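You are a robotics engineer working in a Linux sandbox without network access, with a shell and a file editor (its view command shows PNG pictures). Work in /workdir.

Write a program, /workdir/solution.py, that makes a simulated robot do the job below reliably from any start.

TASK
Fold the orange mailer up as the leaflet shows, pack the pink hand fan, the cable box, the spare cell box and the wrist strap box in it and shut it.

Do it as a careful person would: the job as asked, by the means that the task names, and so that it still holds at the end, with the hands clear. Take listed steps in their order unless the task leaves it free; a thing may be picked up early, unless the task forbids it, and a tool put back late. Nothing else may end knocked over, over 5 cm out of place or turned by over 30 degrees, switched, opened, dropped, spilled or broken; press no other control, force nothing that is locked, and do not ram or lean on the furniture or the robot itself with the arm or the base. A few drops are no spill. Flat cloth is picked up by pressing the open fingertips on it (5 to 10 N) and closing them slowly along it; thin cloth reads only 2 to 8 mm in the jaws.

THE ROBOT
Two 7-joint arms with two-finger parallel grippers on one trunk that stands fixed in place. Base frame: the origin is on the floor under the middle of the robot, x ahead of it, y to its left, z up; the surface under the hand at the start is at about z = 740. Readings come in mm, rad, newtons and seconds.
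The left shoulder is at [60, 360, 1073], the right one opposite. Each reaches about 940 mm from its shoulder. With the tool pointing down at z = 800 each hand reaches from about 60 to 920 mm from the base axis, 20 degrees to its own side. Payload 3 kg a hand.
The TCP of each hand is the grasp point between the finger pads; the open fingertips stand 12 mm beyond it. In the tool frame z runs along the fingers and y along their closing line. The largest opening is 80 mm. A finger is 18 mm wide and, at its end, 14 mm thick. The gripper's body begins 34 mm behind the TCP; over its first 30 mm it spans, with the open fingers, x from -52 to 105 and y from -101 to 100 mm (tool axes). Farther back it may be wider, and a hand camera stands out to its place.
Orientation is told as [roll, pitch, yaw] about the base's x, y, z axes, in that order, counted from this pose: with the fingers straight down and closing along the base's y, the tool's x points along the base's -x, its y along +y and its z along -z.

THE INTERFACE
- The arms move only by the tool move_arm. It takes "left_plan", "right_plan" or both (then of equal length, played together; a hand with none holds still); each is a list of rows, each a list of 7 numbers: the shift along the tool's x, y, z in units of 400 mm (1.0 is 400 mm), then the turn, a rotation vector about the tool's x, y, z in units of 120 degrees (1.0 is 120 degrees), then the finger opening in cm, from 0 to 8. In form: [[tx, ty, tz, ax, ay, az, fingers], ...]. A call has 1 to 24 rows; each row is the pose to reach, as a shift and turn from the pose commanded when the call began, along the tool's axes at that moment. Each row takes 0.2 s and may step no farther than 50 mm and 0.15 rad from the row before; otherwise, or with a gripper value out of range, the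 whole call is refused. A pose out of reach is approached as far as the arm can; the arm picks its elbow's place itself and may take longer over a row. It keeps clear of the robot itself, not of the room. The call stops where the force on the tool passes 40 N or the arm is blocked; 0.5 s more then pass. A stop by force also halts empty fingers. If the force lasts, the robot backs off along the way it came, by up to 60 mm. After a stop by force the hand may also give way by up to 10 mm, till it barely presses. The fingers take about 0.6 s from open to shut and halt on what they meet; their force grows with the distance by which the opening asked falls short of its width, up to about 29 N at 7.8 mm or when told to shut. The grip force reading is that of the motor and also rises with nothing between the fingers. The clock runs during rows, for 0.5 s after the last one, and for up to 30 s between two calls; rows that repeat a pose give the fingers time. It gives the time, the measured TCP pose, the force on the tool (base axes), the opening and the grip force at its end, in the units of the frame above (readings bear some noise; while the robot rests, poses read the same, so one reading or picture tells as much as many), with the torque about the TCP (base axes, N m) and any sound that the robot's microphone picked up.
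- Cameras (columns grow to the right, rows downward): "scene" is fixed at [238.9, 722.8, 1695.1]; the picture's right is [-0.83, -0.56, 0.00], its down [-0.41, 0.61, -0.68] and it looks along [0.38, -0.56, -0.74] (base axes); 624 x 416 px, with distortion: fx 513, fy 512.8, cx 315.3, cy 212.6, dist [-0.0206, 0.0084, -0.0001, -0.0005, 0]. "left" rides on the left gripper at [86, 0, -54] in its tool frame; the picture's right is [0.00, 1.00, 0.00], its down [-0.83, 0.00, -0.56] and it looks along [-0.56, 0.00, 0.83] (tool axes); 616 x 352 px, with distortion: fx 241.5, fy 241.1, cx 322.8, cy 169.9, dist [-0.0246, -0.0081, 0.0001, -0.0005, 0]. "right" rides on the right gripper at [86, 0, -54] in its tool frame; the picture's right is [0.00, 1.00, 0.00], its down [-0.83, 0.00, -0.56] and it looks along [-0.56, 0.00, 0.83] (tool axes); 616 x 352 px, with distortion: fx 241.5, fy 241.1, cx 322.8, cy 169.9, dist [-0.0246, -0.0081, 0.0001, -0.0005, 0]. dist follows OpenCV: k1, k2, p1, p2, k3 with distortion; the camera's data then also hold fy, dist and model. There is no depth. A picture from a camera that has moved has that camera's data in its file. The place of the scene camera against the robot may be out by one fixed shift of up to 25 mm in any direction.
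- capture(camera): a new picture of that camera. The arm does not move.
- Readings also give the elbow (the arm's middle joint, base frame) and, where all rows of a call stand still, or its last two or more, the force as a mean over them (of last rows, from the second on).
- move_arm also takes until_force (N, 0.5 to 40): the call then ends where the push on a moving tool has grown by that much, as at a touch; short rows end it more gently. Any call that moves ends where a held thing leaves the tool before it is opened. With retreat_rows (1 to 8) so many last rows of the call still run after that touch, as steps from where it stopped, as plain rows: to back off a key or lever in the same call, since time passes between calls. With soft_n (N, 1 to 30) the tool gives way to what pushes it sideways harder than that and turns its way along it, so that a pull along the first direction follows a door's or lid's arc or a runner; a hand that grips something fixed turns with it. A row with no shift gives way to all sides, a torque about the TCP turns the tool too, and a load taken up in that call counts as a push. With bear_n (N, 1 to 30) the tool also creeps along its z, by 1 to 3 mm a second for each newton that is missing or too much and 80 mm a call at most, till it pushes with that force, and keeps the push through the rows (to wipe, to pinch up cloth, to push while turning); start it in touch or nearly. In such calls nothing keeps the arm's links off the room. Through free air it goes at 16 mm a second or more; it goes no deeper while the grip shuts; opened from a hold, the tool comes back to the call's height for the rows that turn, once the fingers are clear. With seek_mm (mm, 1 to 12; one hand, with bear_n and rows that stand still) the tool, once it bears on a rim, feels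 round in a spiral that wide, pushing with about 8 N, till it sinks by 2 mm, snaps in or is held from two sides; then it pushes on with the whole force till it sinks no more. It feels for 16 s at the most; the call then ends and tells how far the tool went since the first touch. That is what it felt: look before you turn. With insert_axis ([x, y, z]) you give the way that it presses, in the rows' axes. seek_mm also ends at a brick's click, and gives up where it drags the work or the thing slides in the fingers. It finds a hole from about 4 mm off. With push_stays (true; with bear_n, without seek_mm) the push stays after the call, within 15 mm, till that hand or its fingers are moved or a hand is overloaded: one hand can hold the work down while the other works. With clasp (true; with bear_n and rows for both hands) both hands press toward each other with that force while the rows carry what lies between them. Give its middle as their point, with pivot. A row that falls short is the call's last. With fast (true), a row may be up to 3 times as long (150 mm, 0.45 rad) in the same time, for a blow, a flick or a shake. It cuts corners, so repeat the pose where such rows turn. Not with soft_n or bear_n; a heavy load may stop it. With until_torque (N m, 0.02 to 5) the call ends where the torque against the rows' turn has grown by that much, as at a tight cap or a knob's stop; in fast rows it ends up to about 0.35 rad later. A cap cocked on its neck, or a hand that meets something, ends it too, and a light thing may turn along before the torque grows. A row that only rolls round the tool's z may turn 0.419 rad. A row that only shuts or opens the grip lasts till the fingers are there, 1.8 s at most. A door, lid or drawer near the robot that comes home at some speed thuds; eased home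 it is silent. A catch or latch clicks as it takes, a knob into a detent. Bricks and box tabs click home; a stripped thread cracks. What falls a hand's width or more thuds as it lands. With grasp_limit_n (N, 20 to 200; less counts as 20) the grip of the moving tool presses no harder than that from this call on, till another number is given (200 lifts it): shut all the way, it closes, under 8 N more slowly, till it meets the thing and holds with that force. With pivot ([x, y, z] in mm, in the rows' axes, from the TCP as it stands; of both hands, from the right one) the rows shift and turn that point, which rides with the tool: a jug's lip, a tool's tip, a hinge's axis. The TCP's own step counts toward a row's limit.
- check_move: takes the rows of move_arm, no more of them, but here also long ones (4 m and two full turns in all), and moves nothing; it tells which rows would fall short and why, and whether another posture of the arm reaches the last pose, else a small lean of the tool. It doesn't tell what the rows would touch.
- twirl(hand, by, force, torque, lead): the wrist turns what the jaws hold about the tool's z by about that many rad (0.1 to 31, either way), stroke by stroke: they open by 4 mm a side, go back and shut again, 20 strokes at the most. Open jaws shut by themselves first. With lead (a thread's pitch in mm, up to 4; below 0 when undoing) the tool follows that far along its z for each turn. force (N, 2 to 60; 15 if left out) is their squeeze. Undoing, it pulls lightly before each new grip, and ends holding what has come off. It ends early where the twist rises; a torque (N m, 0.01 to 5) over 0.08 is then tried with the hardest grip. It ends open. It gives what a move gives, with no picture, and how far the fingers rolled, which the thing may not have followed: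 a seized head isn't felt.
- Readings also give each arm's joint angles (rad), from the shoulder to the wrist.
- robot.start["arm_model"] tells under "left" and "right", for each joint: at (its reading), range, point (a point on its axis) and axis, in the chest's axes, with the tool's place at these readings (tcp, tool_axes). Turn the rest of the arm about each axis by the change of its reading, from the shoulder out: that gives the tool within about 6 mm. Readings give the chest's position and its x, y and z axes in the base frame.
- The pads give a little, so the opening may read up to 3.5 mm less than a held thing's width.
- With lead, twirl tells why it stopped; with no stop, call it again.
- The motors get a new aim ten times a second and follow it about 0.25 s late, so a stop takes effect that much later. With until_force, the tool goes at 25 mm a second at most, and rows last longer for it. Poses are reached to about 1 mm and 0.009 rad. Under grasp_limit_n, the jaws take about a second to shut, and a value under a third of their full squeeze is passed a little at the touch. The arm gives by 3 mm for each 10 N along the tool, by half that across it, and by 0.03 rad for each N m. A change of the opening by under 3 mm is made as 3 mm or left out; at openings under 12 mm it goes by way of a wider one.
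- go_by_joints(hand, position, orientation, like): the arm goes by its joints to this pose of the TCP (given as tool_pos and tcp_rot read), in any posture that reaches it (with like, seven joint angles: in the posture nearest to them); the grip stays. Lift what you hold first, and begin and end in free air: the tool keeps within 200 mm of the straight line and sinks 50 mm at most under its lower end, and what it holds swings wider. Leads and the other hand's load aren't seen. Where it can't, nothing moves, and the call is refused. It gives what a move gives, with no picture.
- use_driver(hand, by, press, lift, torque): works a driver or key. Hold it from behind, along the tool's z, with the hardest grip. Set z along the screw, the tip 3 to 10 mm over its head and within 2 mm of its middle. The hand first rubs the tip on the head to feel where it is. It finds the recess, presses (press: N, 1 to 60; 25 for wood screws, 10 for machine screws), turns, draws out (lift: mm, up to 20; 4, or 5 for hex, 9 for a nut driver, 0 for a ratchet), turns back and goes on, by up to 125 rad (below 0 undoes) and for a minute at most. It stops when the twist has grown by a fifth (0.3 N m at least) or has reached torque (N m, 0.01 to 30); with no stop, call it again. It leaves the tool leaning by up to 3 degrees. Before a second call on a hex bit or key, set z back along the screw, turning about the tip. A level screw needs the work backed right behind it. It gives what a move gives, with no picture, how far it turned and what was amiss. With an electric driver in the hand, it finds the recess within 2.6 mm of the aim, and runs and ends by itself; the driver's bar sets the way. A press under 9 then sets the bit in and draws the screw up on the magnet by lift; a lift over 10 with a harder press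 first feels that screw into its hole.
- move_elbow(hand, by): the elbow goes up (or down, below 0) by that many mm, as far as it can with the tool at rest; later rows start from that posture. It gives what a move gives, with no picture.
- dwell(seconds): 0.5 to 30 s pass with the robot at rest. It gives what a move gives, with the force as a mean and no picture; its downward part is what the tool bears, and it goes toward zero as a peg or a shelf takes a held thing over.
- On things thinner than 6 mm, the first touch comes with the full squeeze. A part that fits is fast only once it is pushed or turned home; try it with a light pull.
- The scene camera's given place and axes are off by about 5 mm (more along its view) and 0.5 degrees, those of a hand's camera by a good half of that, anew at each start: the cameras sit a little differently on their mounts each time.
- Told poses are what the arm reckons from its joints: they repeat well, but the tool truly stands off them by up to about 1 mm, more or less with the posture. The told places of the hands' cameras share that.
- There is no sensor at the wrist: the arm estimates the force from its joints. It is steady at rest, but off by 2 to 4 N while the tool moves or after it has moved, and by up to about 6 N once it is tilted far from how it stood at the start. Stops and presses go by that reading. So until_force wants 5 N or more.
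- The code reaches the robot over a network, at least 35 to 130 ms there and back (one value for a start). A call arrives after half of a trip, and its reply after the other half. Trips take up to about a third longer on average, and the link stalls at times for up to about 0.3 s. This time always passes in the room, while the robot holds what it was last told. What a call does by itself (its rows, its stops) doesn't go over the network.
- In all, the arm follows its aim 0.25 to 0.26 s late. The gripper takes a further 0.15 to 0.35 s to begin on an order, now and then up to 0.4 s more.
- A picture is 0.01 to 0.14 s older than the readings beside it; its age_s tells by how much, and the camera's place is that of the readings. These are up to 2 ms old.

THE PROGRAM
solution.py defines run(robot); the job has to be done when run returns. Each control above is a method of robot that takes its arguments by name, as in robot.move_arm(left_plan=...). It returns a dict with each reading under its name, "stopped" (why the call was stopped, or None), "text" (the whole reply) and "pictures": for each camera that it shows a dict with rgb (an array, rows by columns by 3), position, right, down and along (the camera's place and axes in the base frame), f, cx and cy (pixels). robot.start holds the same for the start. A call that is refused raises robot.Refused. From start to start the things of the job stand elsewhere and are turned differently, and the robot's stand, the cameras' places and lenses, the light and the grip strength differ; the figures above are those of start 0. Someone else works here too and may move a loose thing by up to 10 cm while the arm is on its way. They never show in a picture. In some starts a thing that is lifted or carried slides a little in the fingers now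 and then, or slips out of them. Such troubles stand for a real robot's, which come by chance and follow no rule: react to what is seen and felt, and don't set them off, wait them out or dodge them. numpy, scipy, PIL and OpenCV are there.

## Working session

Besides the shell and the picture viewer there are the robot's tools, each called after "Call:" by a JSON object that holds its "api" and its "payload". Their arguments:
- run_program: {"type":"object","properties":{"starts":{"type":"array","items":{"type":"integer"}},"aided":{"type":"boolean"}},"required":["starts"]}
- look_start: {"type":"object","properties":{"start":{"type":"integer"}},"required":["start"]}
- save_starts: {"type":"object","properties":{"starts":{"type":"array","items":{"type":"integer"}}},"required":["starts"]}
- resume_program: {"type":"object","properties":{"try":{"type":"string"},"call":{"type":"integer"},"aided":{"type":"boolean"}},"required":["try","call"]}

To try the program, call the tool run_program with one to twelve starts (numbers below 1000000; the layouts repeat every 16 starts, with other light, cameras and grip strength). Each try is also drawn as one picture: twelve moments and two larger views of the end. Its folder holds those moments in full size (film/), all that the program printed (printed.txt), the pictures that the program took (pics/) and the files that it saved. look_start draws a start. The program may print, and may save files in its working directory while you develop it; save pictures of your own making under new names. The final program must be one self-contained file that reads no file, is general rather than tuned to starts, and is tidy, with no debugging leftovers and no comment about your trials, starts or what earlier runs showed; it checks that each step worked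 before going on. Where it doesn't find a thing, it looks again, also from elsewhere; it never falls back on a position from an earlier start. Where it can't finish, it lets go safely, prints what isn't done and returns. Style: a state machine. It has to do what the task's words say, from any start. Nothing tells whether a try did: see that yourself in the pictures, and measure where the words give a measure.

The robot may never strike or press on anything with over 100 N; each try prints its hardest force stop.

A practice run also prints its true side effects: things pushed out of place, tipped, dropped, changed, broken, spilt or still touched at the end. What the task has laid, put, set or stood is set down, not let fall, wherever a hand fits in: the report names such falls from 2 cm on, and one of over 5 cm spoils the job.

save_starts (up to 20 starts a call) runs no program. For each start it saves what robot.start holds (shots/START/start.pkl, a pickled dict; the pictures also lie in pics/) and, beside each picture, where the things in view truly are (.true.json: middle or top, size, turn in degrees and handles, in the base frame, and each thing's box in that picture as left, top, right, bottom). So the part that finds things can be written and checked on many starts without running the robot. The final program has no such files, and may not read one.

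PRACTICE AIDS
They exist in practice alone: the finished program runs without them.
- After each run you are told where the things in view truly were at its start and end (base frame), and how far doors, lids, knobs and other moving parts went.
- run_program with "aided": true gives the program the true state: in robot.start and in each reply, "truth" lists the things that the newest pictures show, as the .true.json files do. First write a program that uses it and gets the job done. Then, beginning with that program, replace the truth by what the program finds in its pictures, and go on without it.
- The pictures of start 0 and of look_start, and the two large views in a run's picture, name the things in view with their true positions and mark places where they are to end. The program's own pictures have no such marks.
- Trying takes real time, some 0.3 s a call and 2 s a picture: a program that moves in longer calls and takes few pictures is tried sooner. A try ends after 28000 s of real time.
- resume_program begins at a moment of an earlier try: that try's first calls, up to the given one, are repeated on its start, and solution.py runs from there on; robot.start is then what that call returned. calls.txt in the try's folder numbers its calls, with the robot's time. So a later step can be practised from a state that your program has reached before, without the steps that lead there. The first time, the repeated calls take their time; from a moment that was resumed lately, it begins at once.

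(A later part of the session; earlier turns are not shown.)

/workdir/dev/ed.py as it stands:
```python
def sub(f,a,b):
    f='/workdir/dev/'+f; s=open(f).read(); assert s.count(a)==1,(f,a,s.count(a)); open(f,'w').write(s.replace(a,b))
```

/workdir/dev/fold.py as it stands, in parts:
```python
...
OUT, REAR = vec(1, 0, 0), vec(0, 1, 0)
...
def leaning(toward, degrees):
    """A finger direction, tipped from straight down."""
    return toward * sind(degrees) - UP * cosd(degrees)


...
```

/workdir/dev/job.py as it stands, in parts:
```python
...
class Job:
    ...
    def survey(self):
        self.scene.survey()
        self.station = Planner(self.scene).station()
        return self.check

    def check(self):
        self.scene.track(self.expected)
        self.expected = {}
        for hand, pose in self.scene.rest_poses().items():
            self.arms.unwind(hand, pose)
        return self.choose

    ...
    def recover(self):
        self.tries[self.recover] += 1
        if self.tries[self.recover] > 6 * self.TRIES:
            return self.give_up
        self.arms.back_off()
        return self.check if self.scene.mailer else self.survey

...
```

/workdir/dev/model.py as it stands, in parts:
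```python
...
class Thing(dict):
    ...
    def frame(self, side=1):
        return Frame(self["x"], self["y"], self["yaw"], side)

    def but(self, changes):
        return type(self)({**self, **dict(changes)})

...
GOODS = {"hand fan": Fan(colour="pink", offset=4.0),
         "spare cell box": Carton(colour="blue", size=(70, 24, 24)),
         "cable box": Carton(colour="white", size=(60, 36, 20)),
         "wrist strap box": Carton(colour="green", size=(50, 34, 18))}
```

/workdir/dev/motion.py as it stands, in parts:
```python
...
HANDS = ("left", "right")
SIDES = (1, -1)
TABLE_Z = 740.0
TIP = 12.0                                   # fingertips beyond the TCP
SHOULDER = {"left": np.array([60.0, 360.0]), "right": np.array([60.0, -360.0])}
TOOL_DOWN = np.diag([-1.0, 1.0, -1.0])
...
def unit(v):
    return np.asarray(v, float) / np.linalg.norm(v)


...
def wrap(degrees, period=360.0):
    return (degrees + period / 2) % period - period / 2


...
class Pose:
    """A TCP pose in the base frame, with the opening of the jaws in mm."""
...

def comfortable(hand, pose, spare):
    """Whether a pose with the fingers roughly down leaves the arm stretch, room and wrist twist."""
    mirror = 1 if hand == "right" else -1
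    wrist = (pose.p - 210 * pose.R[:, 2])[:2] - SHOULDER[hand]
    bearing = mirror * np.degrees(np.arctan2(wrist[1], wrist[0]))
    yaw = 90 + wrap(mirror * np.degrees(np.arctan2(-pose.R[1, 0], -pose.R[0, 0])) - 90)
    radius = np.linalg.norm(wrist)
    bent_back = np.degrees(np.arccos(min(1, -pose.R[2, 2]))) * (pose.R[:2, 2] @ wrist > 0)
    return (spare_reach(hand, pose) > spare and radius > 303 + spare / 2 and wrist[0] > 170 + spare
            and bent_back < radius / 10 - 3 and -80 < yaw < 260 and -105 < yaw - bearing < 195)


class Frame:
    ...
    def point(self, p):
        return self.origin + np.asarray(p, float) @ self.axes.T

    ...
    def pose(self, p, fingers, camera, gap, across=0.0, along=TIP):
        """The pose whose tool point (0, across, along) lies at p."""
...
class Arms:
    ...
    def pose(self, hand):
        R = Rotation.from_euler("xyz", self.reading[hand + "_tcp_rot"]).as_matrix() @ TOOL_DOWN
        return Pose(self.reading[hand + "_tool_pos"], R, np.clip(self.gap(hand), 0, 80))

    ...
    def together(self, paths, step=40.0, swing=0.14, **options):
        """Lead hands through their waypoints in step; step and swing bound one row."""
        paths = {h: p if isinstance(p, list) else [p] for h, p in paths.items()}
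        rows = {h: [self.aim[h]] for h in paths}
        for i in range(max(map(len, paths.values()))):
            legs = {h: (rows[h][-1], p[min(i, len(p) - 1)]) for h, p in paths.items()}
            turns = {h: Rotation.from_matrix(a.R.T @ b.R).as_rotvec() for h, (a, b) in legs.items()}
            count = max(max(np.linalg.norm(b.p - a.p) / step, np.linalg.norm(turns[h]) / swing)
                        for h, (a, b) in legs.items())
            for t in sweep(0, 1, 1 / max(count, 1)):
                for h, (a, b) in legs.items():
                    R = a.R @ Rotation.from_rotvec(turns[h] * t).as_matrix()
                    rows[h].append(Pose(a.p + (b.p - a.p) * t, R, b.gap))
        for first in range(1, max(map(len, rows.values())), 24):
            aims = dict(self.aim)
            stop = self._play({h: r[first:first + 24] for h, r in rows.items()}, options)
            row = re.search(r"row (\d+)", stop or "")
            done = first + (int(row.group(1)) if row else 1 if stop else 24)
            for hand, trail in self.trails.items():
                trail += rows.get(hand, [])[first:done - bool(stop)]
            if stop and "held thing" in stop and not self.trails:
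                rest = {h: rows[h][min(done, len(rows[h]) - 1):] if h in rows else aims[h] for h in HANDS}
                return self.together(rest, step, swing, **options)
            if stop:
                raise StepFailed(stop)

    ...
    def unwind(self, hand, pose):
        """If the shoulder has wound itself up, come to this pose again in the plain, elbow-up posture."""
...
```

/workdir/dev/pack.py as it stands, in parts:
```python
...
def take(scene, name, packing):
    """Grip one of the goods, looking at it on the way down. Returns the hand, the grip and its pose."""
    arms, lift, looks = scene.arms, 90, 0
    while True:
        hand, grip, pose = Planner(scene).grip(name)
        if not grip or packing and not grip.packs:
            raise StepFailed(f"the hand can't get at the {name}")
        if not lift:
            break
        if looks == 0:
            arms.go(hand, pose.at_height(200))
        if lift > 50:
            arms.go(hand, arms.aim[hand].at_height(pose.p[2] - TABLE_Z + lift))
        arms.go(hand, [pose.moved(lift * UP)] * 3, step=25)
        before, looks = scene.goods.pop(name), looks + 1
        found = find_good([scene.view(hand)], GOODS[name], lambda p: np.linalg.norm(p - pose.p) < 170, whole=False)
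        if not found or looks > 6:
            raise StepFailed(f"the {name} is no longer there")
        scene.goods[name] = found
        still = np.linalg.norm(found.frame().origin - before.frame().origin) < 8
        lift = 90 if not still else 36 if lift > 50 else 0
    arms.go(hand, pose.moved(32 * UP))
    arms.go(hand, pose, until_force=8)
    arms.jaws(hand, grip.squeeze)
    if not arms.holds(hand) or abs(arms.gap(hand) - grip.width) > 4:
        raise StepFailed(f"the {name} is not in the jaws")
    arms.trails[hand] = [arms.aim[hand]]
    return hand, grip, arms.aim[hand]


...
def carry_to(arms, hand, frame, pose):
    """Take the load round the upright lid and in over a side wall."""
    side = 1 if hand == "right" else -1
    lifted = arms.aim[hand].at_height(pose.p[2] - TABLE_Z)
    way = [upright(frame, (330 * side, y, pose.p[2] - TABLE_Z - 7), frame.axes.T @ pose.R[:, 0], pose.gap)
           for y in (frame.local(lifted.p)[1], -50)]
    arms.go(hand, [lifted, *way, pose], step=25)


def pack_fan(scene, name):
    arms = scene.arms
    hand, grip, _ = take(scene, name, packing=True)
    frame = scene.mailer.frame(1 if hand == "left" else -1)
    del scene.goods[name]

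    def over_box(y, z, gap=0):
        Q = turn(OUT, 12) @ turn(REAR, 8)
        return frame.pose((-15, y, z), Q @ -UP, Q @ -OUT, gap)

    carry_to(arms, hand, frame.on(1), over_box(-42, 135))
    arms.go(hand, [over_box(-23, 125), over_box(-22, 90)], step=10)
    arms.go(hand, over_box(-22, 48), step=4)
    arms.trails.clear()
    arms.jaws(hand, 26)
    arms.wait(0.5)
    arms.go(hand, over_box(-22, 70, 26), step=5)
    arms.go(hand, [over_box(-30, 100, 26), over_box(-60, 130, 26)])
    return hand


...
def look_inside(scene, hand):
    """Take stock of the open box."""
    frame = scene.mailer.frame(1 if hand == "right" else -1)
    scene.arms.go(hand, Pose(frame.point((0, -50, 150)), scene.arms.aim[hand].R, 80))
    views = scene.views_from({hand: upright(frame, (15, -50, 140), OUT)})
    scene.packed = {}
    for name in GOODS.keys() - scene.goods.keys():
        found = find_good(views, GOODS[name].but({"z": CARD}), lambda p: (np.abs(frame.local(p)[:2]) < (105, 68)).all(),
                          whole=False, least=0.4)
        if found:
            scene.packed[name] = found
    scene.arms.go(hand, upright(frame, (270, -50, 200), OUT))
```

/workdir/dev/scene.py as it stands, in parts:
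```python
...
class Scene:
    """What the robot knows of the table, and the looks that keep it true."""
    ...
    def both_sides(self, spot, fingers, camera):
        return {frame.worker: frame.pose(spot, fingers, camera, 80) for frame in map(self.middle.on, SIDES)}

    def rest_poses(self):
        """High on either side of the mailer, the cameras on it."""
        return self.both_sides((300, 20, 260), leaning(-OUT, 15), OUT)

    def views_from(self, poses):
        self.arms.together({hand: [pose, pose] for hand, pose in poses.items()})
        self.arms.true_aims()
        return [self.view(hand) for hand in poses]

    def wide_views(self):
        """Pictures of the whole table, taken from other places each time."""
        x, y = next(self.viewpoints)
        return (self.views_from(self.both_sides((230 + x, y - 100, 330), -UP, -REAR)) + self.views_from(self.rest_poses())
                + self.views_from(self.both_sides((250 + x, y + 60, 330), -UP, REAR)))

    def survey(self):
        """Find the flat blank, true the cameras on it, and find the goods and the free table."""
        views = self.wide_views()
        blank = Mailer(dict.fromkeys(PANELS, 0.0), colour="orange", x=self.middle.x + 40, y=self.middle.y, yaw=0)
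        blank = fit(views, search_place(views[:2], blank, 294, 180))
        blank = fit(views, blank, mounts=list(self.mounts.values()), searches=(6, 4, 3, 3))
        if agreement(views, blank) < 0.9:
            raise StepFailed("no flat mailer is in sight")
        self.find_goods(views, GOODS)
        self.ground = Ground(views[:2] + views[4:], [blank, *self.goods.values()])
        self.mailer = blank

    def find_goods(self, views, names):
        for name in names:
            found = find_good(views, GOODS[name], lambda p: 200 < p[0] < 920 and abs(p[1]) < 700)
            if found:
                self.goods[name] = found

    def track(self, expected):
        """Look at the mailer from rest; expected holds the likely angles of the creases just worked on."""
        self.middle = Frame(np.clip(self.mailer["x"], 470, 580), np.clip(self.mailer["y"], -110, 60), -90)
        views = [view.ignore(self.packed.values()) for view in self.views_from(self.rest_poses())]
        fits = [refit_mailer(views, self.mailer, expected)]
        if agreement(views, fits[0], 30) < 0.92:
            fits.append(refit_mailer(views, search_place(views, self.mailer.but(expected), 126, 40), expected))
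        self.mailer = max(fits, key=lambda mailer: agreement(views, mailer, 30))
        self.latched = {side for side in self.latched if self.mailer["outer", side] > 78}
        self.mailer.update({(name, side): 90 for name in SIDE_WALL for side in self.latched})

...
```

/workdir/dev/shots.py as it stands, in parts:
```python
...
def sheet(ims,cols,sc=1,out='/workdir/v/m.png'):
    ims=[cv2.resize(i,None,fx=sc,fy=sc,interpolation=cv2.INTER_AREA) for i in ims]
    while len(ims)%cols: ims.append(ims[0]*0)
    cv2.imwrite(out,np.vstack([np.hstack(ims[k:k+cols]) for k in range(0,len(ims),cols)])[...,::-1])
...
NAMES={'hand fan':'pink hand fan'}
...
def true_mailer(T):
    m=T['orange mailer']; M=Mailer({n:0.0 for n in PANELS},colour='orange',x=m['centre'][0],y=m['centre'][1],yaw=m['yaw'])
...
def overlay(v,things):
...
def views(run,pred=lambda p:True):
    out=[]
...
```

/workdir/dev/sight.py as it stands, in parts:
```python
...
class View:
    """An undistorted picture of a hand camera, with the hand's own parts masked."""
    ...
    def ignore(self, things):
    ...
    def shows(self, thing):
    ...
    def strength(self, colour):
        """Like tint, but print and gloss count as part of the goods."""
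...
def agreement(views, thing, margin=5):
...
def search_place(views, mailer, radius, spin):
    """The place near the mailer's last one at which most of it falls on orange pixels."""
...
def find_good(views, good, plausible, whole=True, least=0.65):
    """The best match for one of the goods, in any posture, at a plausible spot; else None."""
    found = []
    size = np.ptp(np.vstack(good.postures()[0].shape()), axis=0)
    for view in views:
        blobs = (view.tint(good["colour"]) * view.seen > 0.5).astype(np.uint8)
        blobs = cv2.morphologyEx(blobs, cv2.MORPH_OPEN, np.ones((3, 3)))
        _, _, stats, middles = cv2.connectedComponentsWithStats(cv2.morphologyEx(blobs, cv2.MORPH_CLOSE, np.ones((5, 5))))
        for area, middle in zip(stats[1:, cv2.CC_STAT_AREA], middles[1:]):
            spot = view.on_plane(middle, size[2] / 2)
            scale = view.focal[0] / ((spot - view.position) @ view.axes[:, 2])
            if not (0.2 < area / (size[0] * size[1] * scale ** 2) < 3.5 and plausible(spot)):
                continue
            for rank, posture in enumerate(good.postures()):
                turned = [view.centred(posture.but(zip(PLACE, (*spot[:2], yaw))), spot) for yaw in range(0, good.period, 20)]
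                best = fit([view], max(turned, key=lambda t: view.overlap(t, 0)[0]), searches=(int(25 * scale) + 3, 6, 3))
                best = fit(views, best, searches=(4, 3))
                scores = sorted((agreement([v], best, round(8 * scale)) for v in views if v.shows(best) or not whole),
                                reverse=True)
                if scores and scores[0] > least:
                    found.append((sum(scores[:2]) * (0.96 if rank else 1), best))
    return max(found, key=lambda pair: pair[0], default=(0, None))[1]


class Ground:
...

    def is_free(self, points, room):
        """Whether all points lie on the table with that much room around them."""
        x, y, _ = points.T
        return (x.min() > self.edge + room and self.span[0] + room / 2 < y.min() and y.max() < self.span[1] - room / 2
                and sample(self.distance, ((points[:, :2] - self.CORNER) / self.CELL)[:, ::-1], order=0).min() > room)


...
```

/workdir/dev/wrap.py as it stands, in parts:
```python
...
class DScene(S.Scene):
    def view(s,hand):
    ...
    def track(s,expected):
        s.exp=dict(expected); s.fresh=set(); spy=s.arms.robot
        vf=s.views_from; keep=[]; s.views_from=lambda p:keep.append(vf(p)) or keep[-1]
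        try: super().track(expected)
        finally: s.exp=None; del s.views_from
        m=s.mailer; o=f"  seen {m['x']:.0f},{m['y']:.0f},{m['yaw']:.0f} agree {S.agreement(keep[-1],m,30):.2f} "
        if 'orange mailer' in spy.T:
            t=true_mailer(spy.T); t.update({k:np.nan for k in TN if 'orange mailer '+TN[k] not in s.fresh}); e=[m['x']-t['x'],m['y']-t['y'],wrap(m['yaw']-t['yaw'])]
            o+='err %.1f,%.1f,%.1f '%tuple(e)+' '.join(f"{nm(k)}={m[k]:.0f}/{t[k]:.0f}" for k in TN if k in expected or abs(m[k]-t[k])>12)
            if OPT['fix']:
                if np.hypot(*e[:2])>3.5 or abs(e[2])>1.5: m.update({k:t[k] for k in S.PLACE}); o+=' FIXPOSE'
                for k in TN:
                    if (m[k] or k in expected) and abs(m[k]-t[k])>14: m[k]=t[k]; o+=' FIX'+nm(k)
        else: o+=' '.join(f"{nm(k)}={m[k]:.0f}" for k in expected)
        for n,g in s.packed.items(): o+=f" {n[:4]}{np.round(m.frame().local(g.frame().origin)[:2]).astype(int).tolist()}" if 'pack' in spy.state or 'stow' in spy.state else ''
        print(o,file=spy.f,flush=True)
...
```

```bash
cd /workdir/dev; python - <<'E'
from ed import sub
sub('motion.py','''def comfortable(hand, pose, spare):''','''def twist(hand, pose):
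    """How far the camera has turned outward from facing the robot, within the wrist's range."""
    return 75 + wrap(MIRROR[hand] * np.degrees(np.arctan2(-pose.R[1, 0], -pose.R[0, 0])) - 75)


def turn_between(hand, a, b):
    """The rotation vector from one pose to another, the long way round where the wrist needs it."""
    short, change = Rotation.from_matrix(a.R.T @ b.R).as_rotvec(), twist(hand, b) - twist(hand, a)
    if abs(change) > 150 and change * MIRROR[hand] * (a.R @ short)[2] < 0:
        return short - 2 * np.pi * unit(short)
    return short


def comfortable(hand, pose, spare):''')
sub('motion.py','''    mirror = 1 if hand == "right" else -1
    wrist = (pose.p - 210 * pose.R[:, 2])[:2] - SHOULDER[hand]
    bearing = mirror * np.degrees(np.arctan2(wrist[1], wrist[0]))
    yaw = 90 + wrap(mirror * np.degrees(np.arctan2(-pose.R[1, 0], -pose.R[0, 0])) - 90)
    radius = np.linalg.norm(wrist)
''','''    wrist = (pose.p - 210 * pose.R[:, 2])[:2] - SHOULDER[hand]
    bearing = MIRROR[hand] * np.degrees(np.arctan2(wrist[1], wrist[0]))
    yaw, radius = twist(hand, pose), np.linalg.norm(wrist)
''')
sub('motion.py','-80 < yaw < 260','-80 < yaw < 252')
sub('motion.py','''SIDES = (1, -1)
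''','''SIDES = (1, -1)
MIRROR = {"left": -1, "right": 1}
ROWS = 22                                    # per call, which keeps its turn under half a circle
''')
sub('motion.py','turns = {h: Rotation.from_matrix(a.R.T @ b.R).as_rotvec() for h, (a, b) in legs.items()}','turns = {h: turn_between(h, a, b) for h, (a, b) in legs.items()}')
sub('motion.py','max(map(len, rows.values())), 24)','max(map(len, rows.values())), ROWS)')
sub('motion.py','first:first + 24]','first:first + ROWS]')
sub('motion.py','if stop else 24)','if stop else ROWS)')
sub('motion.py','''        mirror = 1 if hand == "right" else -1
        bearing = mirror * np.arctan2(*(pose.p[:2] - SHOULDER[hand])[::-1])
        like = [bearing, 0.3, 0.0, 2.3, 0.0, 0.6, bearing - mirror * rot[2]]
''','''        bearing = MIRROR[hand] * np.arctan2(*(pose.p[:2] - SHOULDER[hand])[::-1])
        like = [bearing, 0.3, 0.0, 2.3, 0.0, 0.6, bearing - np.radians(twist(hand, pose))]
''')
sub('pack.py','''    side = 1 if hand == "right" else -1
''','')
sub('pack.py','(330 * side, y,','(330 * MIRROR[hand], y,')
sub('pack.py','scene.mailer.frame(1 if hand == "left" else -1)','scene.mailer.frame(-MIRROR[hand])')
sub('pack.py','scene.mailer.frame(1 if hand == "right" else -1)','scene.mailer.frame(MIRROR[hand])')
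E
cat > t9.py <<'E'
from shots import *
ims=[]
P=views('065_start52',lambda p:337<p['n']<392 and 'pack' in p['state'])
for p in P[:6]:
    v=p['v']; t=p['T']['wrist strap box']; g=find_good([v],GOODS['wrist strap box'],lambda q:np.linalg.norm(q[:2]-p['tool'][0][:2])<170,whole=False,least=0.3)
    print(p['n'],t['centre'],t['yaw'],g and (round(g['x']),round(g['y']),round(g['yaw']),g['size'],round(agreement([v],g,12),2)))
    ims+=[overlay(v,[g]),np.dstack([(v.strength('green')*255).astype(np.uint8)]*3)]
sheet(ims[:8],4,0.6)
E
python t9.py
```

```text
341 [550.0, -507.0, 749.0] -84.0 (431, -595, 0, (50, 18, 34), np.float64(0.89))
344 [550.0, -507.0, 749.0] -84.0 None
374 [550.0, -507.0, 749.0] -84.0 (447, -604, 91, (34, 18, 50), np.float64(0.88))
377 [550.0, -507.0, 749.0] -84.0 (540, -515, 4, (50, 34, 18), np.float64(0.73))
380 [550.0, -507.0, 749.0] -84.0 (549, -507, 96, (50, 34, 18), np.float64(0.88))
383 [550.0, -507.0, 749.0] -84.0 (447, -603, 92, (34, 18, 50), np.float64(0.89))
```

View /workdir/v/m.png

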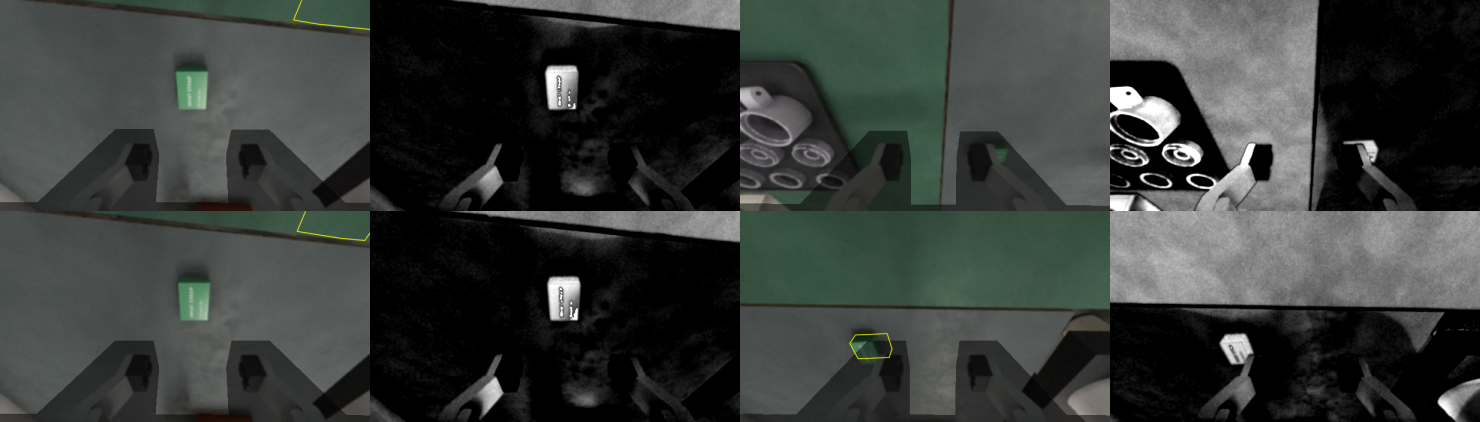

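```bash
cd /workdir/dev; python - <<'E'
from ed import sub
sub('sight.py','''                scores = sorted((agreement([v], best, round(8 * scale)) for v in views if v.shows(best) or not whole),
                                reverse=True)
                if scores and scores[0] > least:
                    found.append((sum(scores[:2]) * (0.96 if rank else 1), best))
''','''                scores = sorted((agreement([v], best, round(8 * scale)) for v in views if v.shows(best) or not whole),
                                reverse=True)
                if scores and scores[0] > least and plausible(best.frame().origin):
                    found.append((sum(scores[:2]) * (0.96 if rank else 1) * (1 if view.shows(best) else 0.85), best))
''')
sub('sight.py','''    def is_free(self, points, room):''','''    def bears(self, point):
        return self.edge - 10 < point[0] < 920 and self.span[0] - 10 < point[1] < self.span[1] + 10

    def is_free(self, points, room):''')
sub('scene.py','''            found = find_good(views, GOODS[name], lambda p: 200 < p[0] < 920 and abs(p[1]) < 700)
''','''            found = find_good(views, GOODS[name], self.on_table)
''')
sub('scene.py','''    def find_goods(self, views, names):''','''    def on_table(self, point):
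        return self.ground.bears(point) if self.ground else 200 < point[0] < 920 and abs(point[1]) < 700

    def find_goods(self, views, names):''')
sub('scene.py','''        self.mailer = blank
''','''        self.goods = {name: good for name, good in self.goods.items() if self.on_table(good.frame().origin)}
        self.mailer = blank
''')
sub('pack.py','''        found = find_good([scene.view(hand)], GOODS[name], lambda p: np.linalg.norm(p - pose.p) < 170, whole=False)
''','''        found = find_good([scene.view(hand)], GOODS[name], lambda p: scene.on_table(p) and np.linalg.norm(p - pose.p) < 170,
                          whole=False)
''')
sub('scene.py','search_place(views[:2], blank','search_place(views, blank')
sub('scene.py','''    def rest_poses(self):
        """High on either side of the mailer, the cameras on it."""
        return self.both_sides((300, 20, 260), leaning(-OUT, 15), OUT)
''','''    def flanking(self, y):
        """High on either side of the mailer, the cameras on it."""
        return self.both_sides((300, y, 260), leaning(-OUT, 15), OUT)

    def rest(self):
        self.arms.together(self.flanking(20))
        for hand, pose in self.flanking(20).items():
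            self.arms.unwind(hand, pose)
''')
sub('scene.py','''+ self.views_from(self.rest_poses())
''','''+ self.views_from(self.flanking(20))
''')
sub('scene.py','''        views = [view.ignore(self.packed.values()) for view in self.views_from(self.rest_poses())]
''','''        self.rest()
        stands = (-90, 20) if self.mailer.but(expected)["back"] > 35 else (20,)
        views = [view.ignore(self.packed.values()) for y in stands for view in self.views_from(self.flanking(y))]
''')
sub('job.py','''        for hand, pose in self.scene.rest_poses().items():
            self.arms.unwind(hand, pose)
''','')
sub('job.py','''        return self.check if self.scene.mailer else self.survey''','''        self.scene.rest()
        return self.check if self.scene.mailer else self.survey''')
sub('wrap.py','S.agreement(keep[-1],m,30)','S.agreement(sum(keep,[]),m,30)')
E
cat > t10.py <<'E'
from shots import *
from job import *
import sys,time
from multiprocessing import Pool
def one(run):
    P=views(run,lambda p:p['n']<=9); M={h:np.zeros(6) for h in HANDS}
    sc=Scene(None); sc.mounts=M; sc.wide_views=lambda:[View(p,Pose(*p['tool']),M[p['cam']]) for p in P]; T=P[-1]['T']; t0=time.process_time()
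    try: sc.survey()
    except StepFailed as e: return f'{run} {e}'
    o=f"{run} {time.process_time()-t0:.0f}s edge {sc.ground.edge} {sc.ground.span}"
    if not T: return o+str(len(sc.goods))
    t=true_mailer(T); o+=f" e {sc.mailer['x']-t['x']:.0f},{sc.mailer['y']-t['y']:.0f},{wrap(sc.mailer['yaw']-t['yaw']):.0f}"
    for n in GOODS:
        g=sc.goods.get(n); t=T[NAMES.get(n,n)]; o+=f" {n[:4]}"+(f"{np.hypot(g['x']-t['centre'][0],g['y']-t['centre'][1]):.0f}/{wrap(g['yaw']-t['yaw'],g.period):.0f}" if g else 'MISS')
    return o
if __name__=='__main__':
    cv2.setNumThreads(1)
    runs=sorted(r.split('/')[-1] for a in sys.argv[1:] for r in glob.glob(f'/workdir/runs/{a}*'))
    for o in map(one,runs): print(o,flush=True)
E
nproc; python t10.py 062 064 065
```

```text
2
062_start25 7s edge 350.0 [-525.  585.] e -0,-0,-0 hand2/-1 spar1/-0 cabl2/0 wris2/1
062_start26 6s edge 400.0 [-430.  740.] e 0,0,-0 hand3/-1 spar2/-0 cabl1/-1 wris2/-1
062_start32 7s edge 350.0 [-525.  740.] e 0,-0,1 hand1/0 spar1/1 cabl2/0 wris0/-1
062_start33 7s edge 350.0 [-525.  585.] e -1,0,-1 hand1/-1 spar3/0 cabl3/1 wris4/0
064_start27 7s edge 345.0 [-575.  680.] e -1,0,-1 hand2/0 spar4/-0 cabl3/-0 wris3/-1
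064_start28 7s edge 400.0 [-480.  630.] e -0,-0,0 hand3/0 spar1/-1 cabl1/-1 wris1/-0
064_start29 7s edge 350.0 [-575.  535.] e 1,1,0 hand1/-0 spar2/-1 cabl2/0 wris1/0
064_start30 7s edge 300.0 [-530.  740.] e -1,0,0 hand1/-1 spar6/16 cabl1/1 wris2/0
064_start31 7s edge 245.0 [-580.  735.] e 1,-1,-1 hand1/-1 spar5/-0 cabl5/0 wris2/1
064_start36 8s edge 245.0 [-575.  735.] e -1,1,-0 hand2/-0 spar1/-0 cabl0/0 wris2/-1
065_start34 7s edge 395.0 [-525.  580.] e 0,-1,0 hand3/0 spar3/0 cabl0/0 wris3/-1
065_start35 7s edge 295.0 [-575.  710.] e 0,-0,0 hand1/-2 spar2/0 cabl2/-0 wris1/-0
065_start37 7s edge 295.0 [-575.  710.] e -1,0,-0 hand1/-1 spar2/-0 cabl2/-0 wris2/-1
065_start38 8s edge 350.0 [-575.  705.] e -0,1,0 hand1/0 spar2/2 cabl1/-0 wris2/0
065_start39 7s edge 250.0 [-525.  740.] e -0,-1,-0 hand1/-1 spar2/0 cabl1/-0 wris0/1
065_start40 7s edge 250.0 [-530.  740.] e 0,-1,-0 hand3/-1 spar2/-0 cabl1/0 wris3/1
065_start43 7s edge 350.0 [-575.  705.] e 0,1,-0 hand1/0 spar2/-0 cabl0/0 wris1/-0
065_start46 7s edge 295.0 [-525.  740.] e -1,1,1 hand2/-0 spar4/6 cabl3/1 wris0/1
065_start47 8s edge 245.0 [-580.  725.] e 0,-0,-1 hand1/-1 spar3/1 cabl5/-0 wris2/1
065_start52 7s edge 250.0 [-575.  735.] e -1,-0,-0 hand3/-1 spar2/-0 cabl1/-0 wris2/-1
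```

```bash
cd /workdir; dev/use "maxrec=5"; cd dev; python -c "import wrap"
```

```text
(no output)
```

Call:
{"api": "run_program", "payload": {"starts": [62,56,63,68,48,49,57,58,50,54], "aided": true}}

```text
start 62: the program ran to its end; ended at 759 s after 404 calls; force stops 2, the hardest at 50 N; side effects: none; picture: runs/068_start62/film.png
truly, at the start (base frame, mm): orange mailer middle [415.0, -29.0, 741.0], turned -78.0 degrees; pink hand fan middle [422.0, 288.0, 765.0], turned -11.0 degrees; orange mailer inside top [418.0, -28.0, 743.0], turned -78.0 degrees; cable box middle [707.0, -285.0, 750.0], turned -163.0 degrees; spare cell box middle [678.0, -427.0, 752.0], turned -146.0 degrees; wrist strap box middle [438.0, -384.0, 749.0], turned 53.0 degrees; orange mailer tuck flap middle [720.0, 38.0, 741.0], turned to -0.0 degrees (shut 90.0, open 0.0); orange mailer left lid wing middle [594.0, 144.0, 741.0], turned to 0.0 degrees (shut 90.0, open 0.0); orange mailer lid middle [621.0, 16.0, 741.0], turned to -0.0 degrees (shut 90.0, open 0.0); orange mailer right inner wall middle [464.0, -256.0, 741.0], turned to 0.0 degrees (shut 90.0, open 0.0); orange mailer right wall top middle [456.0, -216.0, 741.0], turned to 0.0 degrees (shut 90.0, open 0.0); orange mailer left back ear middle [487.0, 132.0, 741.0], turned to 0.0 degrees (shut 90.0, open 0.0); orange mailer right outer wall middle [447.0, -176.0, 741.0], turned to -0.0 degrees (shut 90.0, open 0.0); mailer leaflet middle [814.0, 376.0, 873.0], turned -92.0 degrees; orange mailer back wall middle [519.0, -6.0, 741.0], turned to -0.0 degrees (shut 90.0, open 0.0); orange mailer right front ear middle [342.0, -189.0, 741.0], turned to -0.0 degrees (shut 90.0, open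 0.0)
truly, at the end (base frame, mm): orange mailer middle [468.0, -33.0, 741.0], turned -93.0 degrees; pink hand fan middle [422.0, 414.0, 765.0], turned 39.0 degrees; orange mailer inside top [472.0, -34.0, 743.0], turned -93.0 degrees; cable box middle [707.0, -285.0, 750.0], turned -163.0 degrees; spare cell box middle [678.0, -427.0, 752.0], turned -146.0 degrees; wrist strap box middle [438.0, -384.0, 749.0], turned 53.0 degrees; orange mailer right lid wing middle [528.0, -167.0, 885.0], turned to 0.2 degrees (shut 90.0, open 0.0); orange mailer left lid wing middle [540.0, 94.0, 885.0], turned to 0.0 degrees (shut 90.0, open 0.0); orange mailer left inner wall middle [478.0, 195.0, 763.0], turned to 6.3 degrees (shut 90.0, open 0.0); orange mailer right wall top middle [463.0, -143.0, 817.0], turned to 89.2 degrees (shut 90.0, open 0.0); orange mailer tuck flap middle [530.0, -36.0, 985.0], turned to 3.2 degrees (shut 90.0, open 0.0); orange mailer left wall top middle [476.0, 158.0, 747.0], turned to 13.0 degrees (shut 90.0, open 0.0); orange mailer left back ear middle [511.0, 84.0, 777.0], turned to 72.9 degrees (shut 90.0, open 0.0); orange mailer right outer wall middle [463.0, -147.0, 779.0], turned to 89.6 degrees (shut 90.0, open 0.0); orange mailer left front ear middle [435.0, 84.0, 778.0], turned to 79.9 degrees (shut 90.0, open 0.0); orange mailer right inner wall middle [463.0, -140.0, 780.0], turned to 90.3 degrees (shut 90.0, open 0.0)
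truly, parts that move: orange mailer tuck flap turns from 90 (shut) to 0 (open) degrees: -0 at the start, -44.4 to 122.3 on the way, 3.2 at the end; orange mailer left lid wing turns from 90 (shut) to 0 (open) degrees: 0 at the start, 0 to 0.1 on the way, 0 at the end; orange mailer lid turns from 90 (shut) to 0 (open) degrees: -0 at the start, -0 to 7.7 on the way, 0.2 at the end; orange mailer right inner wall turns from 90 (shut) to 0 (open) degrees: 0 at the start, -0.1 to 118.6 on the way, 90.3 at the end; orange mailer right wall top turns from 90 (shut) to 0 (open) degrees: 0 at the start, -0.1 to 89.8 on the way, 89.2 at the end; orange mailer left back ear turns from 90 (shut) to 0 (open) degrees: 0 at the start, -23.2 to 135.3 on the way, 72.9 at the end; orange mailer right outer wall turns from 90 (shut) to 0 (open) degrees: -0 at the start, -0 to 90.3 on the way, 89.6 at the end; orange mailer back wall turns from 90 (shut) to 0 (open) degrees: -0 at the start, -0 to 145.9 on the way, 91 at the end
FAIL lock_side(-1) the edge slipped off the fingers
FAIL lock_side(-1) the mailer has been moved
FAIL lock_side(-1) the mailer has been moved
FAIL lock_side(-1) stopped in row 11 (left hand): the force on the tool passed its limit 
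FAIL lock_side(-1) stopped in row 6 (right hand): the force on the tool passed its limit 
Not done: the mailer is not folded up, the hand fan is not packed, the spare cell box is not packed, the cable box is not packed, the wrist strap box is not packed, the mailer is not shut

start 56: the program ran to its end; ended at 677 s after 366 calls; force stops 0; side effects: sample box front is still touched; sample box left side is still touched; sample box left inner is still touched; sample box right roll is still touched; picture: runs/068_start56/film.png
truly, at the start (base frame, mm): orange mailer middle [449.0, -10.0, 741.0], turned -107.0 degrees; pink hand fan middle [357.0, 358.0, 765.0], turned 38.0 degrees; orange mailer inside top [453.0, -12.0, 743.0], turned -107.0 degrees; cable box middle [349.0, -369.0, 750.0], turned -157.0 degrees; spare cell box middle [522.0, -360.0, 752.0], turned 44.0 degrees; wrist strap box middle [585.0, -467.0, 749.0], turned 107.0 degrees; orange mailer left outer wall middle [492.0, 134.0, 741.0], turned to 0.0 degrees (shut 90.0, open 0.0); orange mailer left back ear middle [590.0, 95.0, 741.0], turned to 0.0 degrees (shut 90.0, open 0.0); orange mailer left wall top middle [504.0, 173.0, 741.0], turned to 0.0 degrees (shut 90.0, open 0.0); orange mailer left inner wall middle [516.0, 212.0, 741.0], turned to 0.0 degrees (shut 90.0, open 0.0); orange mailer left front ear middle [389.0, 155.0, 741.0], turned to -0.0 degrees (shut 90.0, open 0.0); orange mailer back wall middle [551.0, -41.0, 741.0], turned to -0.0 degrees (shut 90.0, open 0.0); orange mailer front wall middle [347.0, 20.0, 741.0], turned to 0.0 degrees (shut 90.0, open 0.0); orange mailer left lid wing middle [690.0, 53.0, 741.0], turned to 0.0 degrees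 (shut 90.0, open 0.0); orange mailer right inner wall middle [382.0, -233.0, 741.0], turned to 0.0 degrees (shut 90.0, open 0.0); orange mailer lid middle [651.0, -71.0, 741.0], turned to -0.0 degrees (shut 90.0, open 0.0)
truly, at the end (base frame, mm): orange mailer middle [499.0, -38.0, 742.0], turned -94.0 degrees; pink hand fan middle [357.0, 358.0, 765.0], turned 38.0 degrees; orange mailer inside top [503.0, -39.0, 743.0], turned -94.0 degrees; cable box middle [349.0, -369.0, 750.0], turned -157.0 degrees; spare cell box middle [650.0, -375.0, 752.0], turned 45.0 degrees; wrist strap box middle [585.0, -467.0, 749.0], turned 107.0 degrees; orange mailer left inner wall middle [504.0, 36.0, 796.0], turned to 21.9 degrees (shut 90.0, open 0.0); orange mailer left wall top middle [506.0, 71.0, 816.0], turned to 99.4 degrees (shut 90.0, open 0.0); orange mailer left outer wall middle [507.0, 75.0, 779.0], turned to 90.1 degrees (shut 90.0, open 0.0); orange mailer left front ear middle [468.0, 74.0, 778.0], turned to 89.8 degrees (shut 90.0, open 0.0); orange mailer left back ear middle [546.0, 69.0, 779.0], turned to 89.8 degrees (shut 90.0, open 0.0); orange mailer right inner wall middle [492.0, -144.0, 780.0], turned to 94.9 degrees (shut 90.0, open 0.0); orange mailer right outer wall middle [491.0, -152.0, 779.0], turned to 89.6 degrees (shut 90.0, open 0.0); orange mailer right wall top middle [491.0, -148.0, 817.0], turned to 84.5 degrees (shut 90.0, open 0.0); orange mailer front wall middle [429.0, -34.0, 779.0], turned to 89.2 degrees (shut 90.0, open 0.0); orange mailer back wall middle [570.0, -43.0, 779.0], turned to 86.9 degrees (shut 90.0, open 0.0)
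truly, parts that move: orange mailer left outer wall turns from 90 (shut) to 0 (open) degrees: 0 at the start, 0 to 90.3 on the way, 90.1 at the end; orange mailer left back ear turns from 90 (shut) to 0 (open) degrees: 0 at the start, -21.3 to 131.5 on the way, 89.8 at the end; orange mailer left wall top turns from 90 (shut) to 0 (open) degrees: 0 at the start, 0 to 99.4 on the way, 99.4 at the end; orange mailer left inner wall turns from 90 (shut) to 0 (open) degrees: 0 at the start, 0 to 21.9 on the way, 21.9 at the end; orange mailer left front ear turns from 90 (shut) to 0 (open) degrees: -0 at the start, -21.5 to 140.2 on the way, 89.8 at the end; orange mailer back wall turns from 90 (shut) to 0 (open) degrees: -0 at the start, -0 to 145.2 on the way, 86.9 at the end; orange mailer front wall turns from 90 (shut) to 0 (open) degrees: 0 at the start, 0 to 144.3 on the way, 89.2 at the end; orange mailer left lid wing turns from 90 (shut) to 0 (open) degrees: 0 at the start, 0 to 0 on the way, 0 at the end
FAIL turn_ears(-1) row 18 was out of reach
FAIL turn_ears(-1) row 18 was out of reach
FAIL turn_ears(-1) row 18 was out of reach
FAIL turn_ears(-1) row 18 was out of reach
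FAIL turn_ears(-1) row 17 was out of reach
FAIL lock_side(-1) row 5 was out of reach

start 63: the program ran to its end; ended at 1005 s after 535 calls; force stops 0; side effects: none; picture: runs/068_start63/film.png
truly, at the start (base frame, mm): orange mailer middle [503.0, -149.0, 741.0], turned -69.0 degrees; pink hand fan middle [370.0, 307.0, 765.0], turned 25.0 degrees; orange mailer inside top [507.0, -148.0, 743.0], turned -69.0 degrees; cable box middle [518.0, -533.0, 750.0], turned 19.0 degrees; spare cell box middle [410.0, -436.0, 752.0], turned -143.0 degrees; wrist strap box middle [590.0, -476.0, 749.0], turned -78.0 degrees; orange mailer left front ear middle [355.0, -54.0, 741.0], turned to -0.0 degrees (shut 90.0, open 0.0); orange mailer left outer wall middle [451.0, -8.0, 741.0], turned to 0.0 degrees (shut 90.0, open 0.0); orange mailer left wall top middle [436.0, 30.0, 741.0], turned to 0.0 degrees (shut 90.0, open 0.0); orange mailer left inner wall middle [422.0, 68.0, 741.0], turned to 0.0 degrees (shut 90.0, open 0.0); orange mailer front wall middle [404.0, -186.0, 741.0], turned to 0.0 degrees (shut 90.0, open 0.0); orange mailer left back ear middle [553.0, 20.0, 741.0], turned to 0.0 degrees (shut 90.0, open 0.0); orange mailer right front ear middle [454.0, -318.0, 741.0], turned to -0.0 degrees (shut 90.0, open 0.0); orange mailer right inner wall middle [585.0, -367.0, 741.0], turned to 0.0 degrees (shut 90.0, open 0.0); orange mailer right wall top middle [571.0, -329.0, 741.0], turned to 0.0 degrees (shut 90.0, open 0.0); orange mailer back wall middle [603.0, -112.0, 741.0], turned to -0.0 degrees (shut 90.0, open 0.0)
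truly, at the end (base frame, mm): orange mailer left wall top middle [448.0, 39.0, 816.0], turned to 94.8 degrees (shut 90.0, open 0.0); orange mailer right wall top middle [445.0, -181.0, 817.0], turned to 88.1 degrees (shut 90.0, open 0.0); orange mailer left outer wall middle [448.0, 43.0, 779.0], turned to 89.7 degrees (shut 90.0, open 0.0); orange mailer right outer wall middle [445.0, -184.0, 779.0], turned to 89.6 degrees (shut 90.0, open 0.0); orange mailer left lid wing middle [449.0, 32.0, 786.0], turned to 89.2 degrees (shut 90.0, open 0.0); orange mailer left inner wall middle [448.0, 36.0, 779.0], turned to 84.6 degrees (shut 90.0, open 0.0); orange mailer right inner wall middle [445.0, -177.0, 780.0], turned to 91.3 degrees (shut 90.0, open 0.0); mailer leaflet middle [754.0, 359.0, 873.0], turned -89.0 degrees; orange mailer lid middle [447.0, -71.0, 814.0], turned to 91.2 degrees (shut 90.0, open 0.0); orange mailer front wall middle [377.0, -70.0, 779.0], turned to 89.2 degrees (shut 90.0, open 0.0); blue cell middle [563.0, 576.0, 776.0], turned -93.0 degrees
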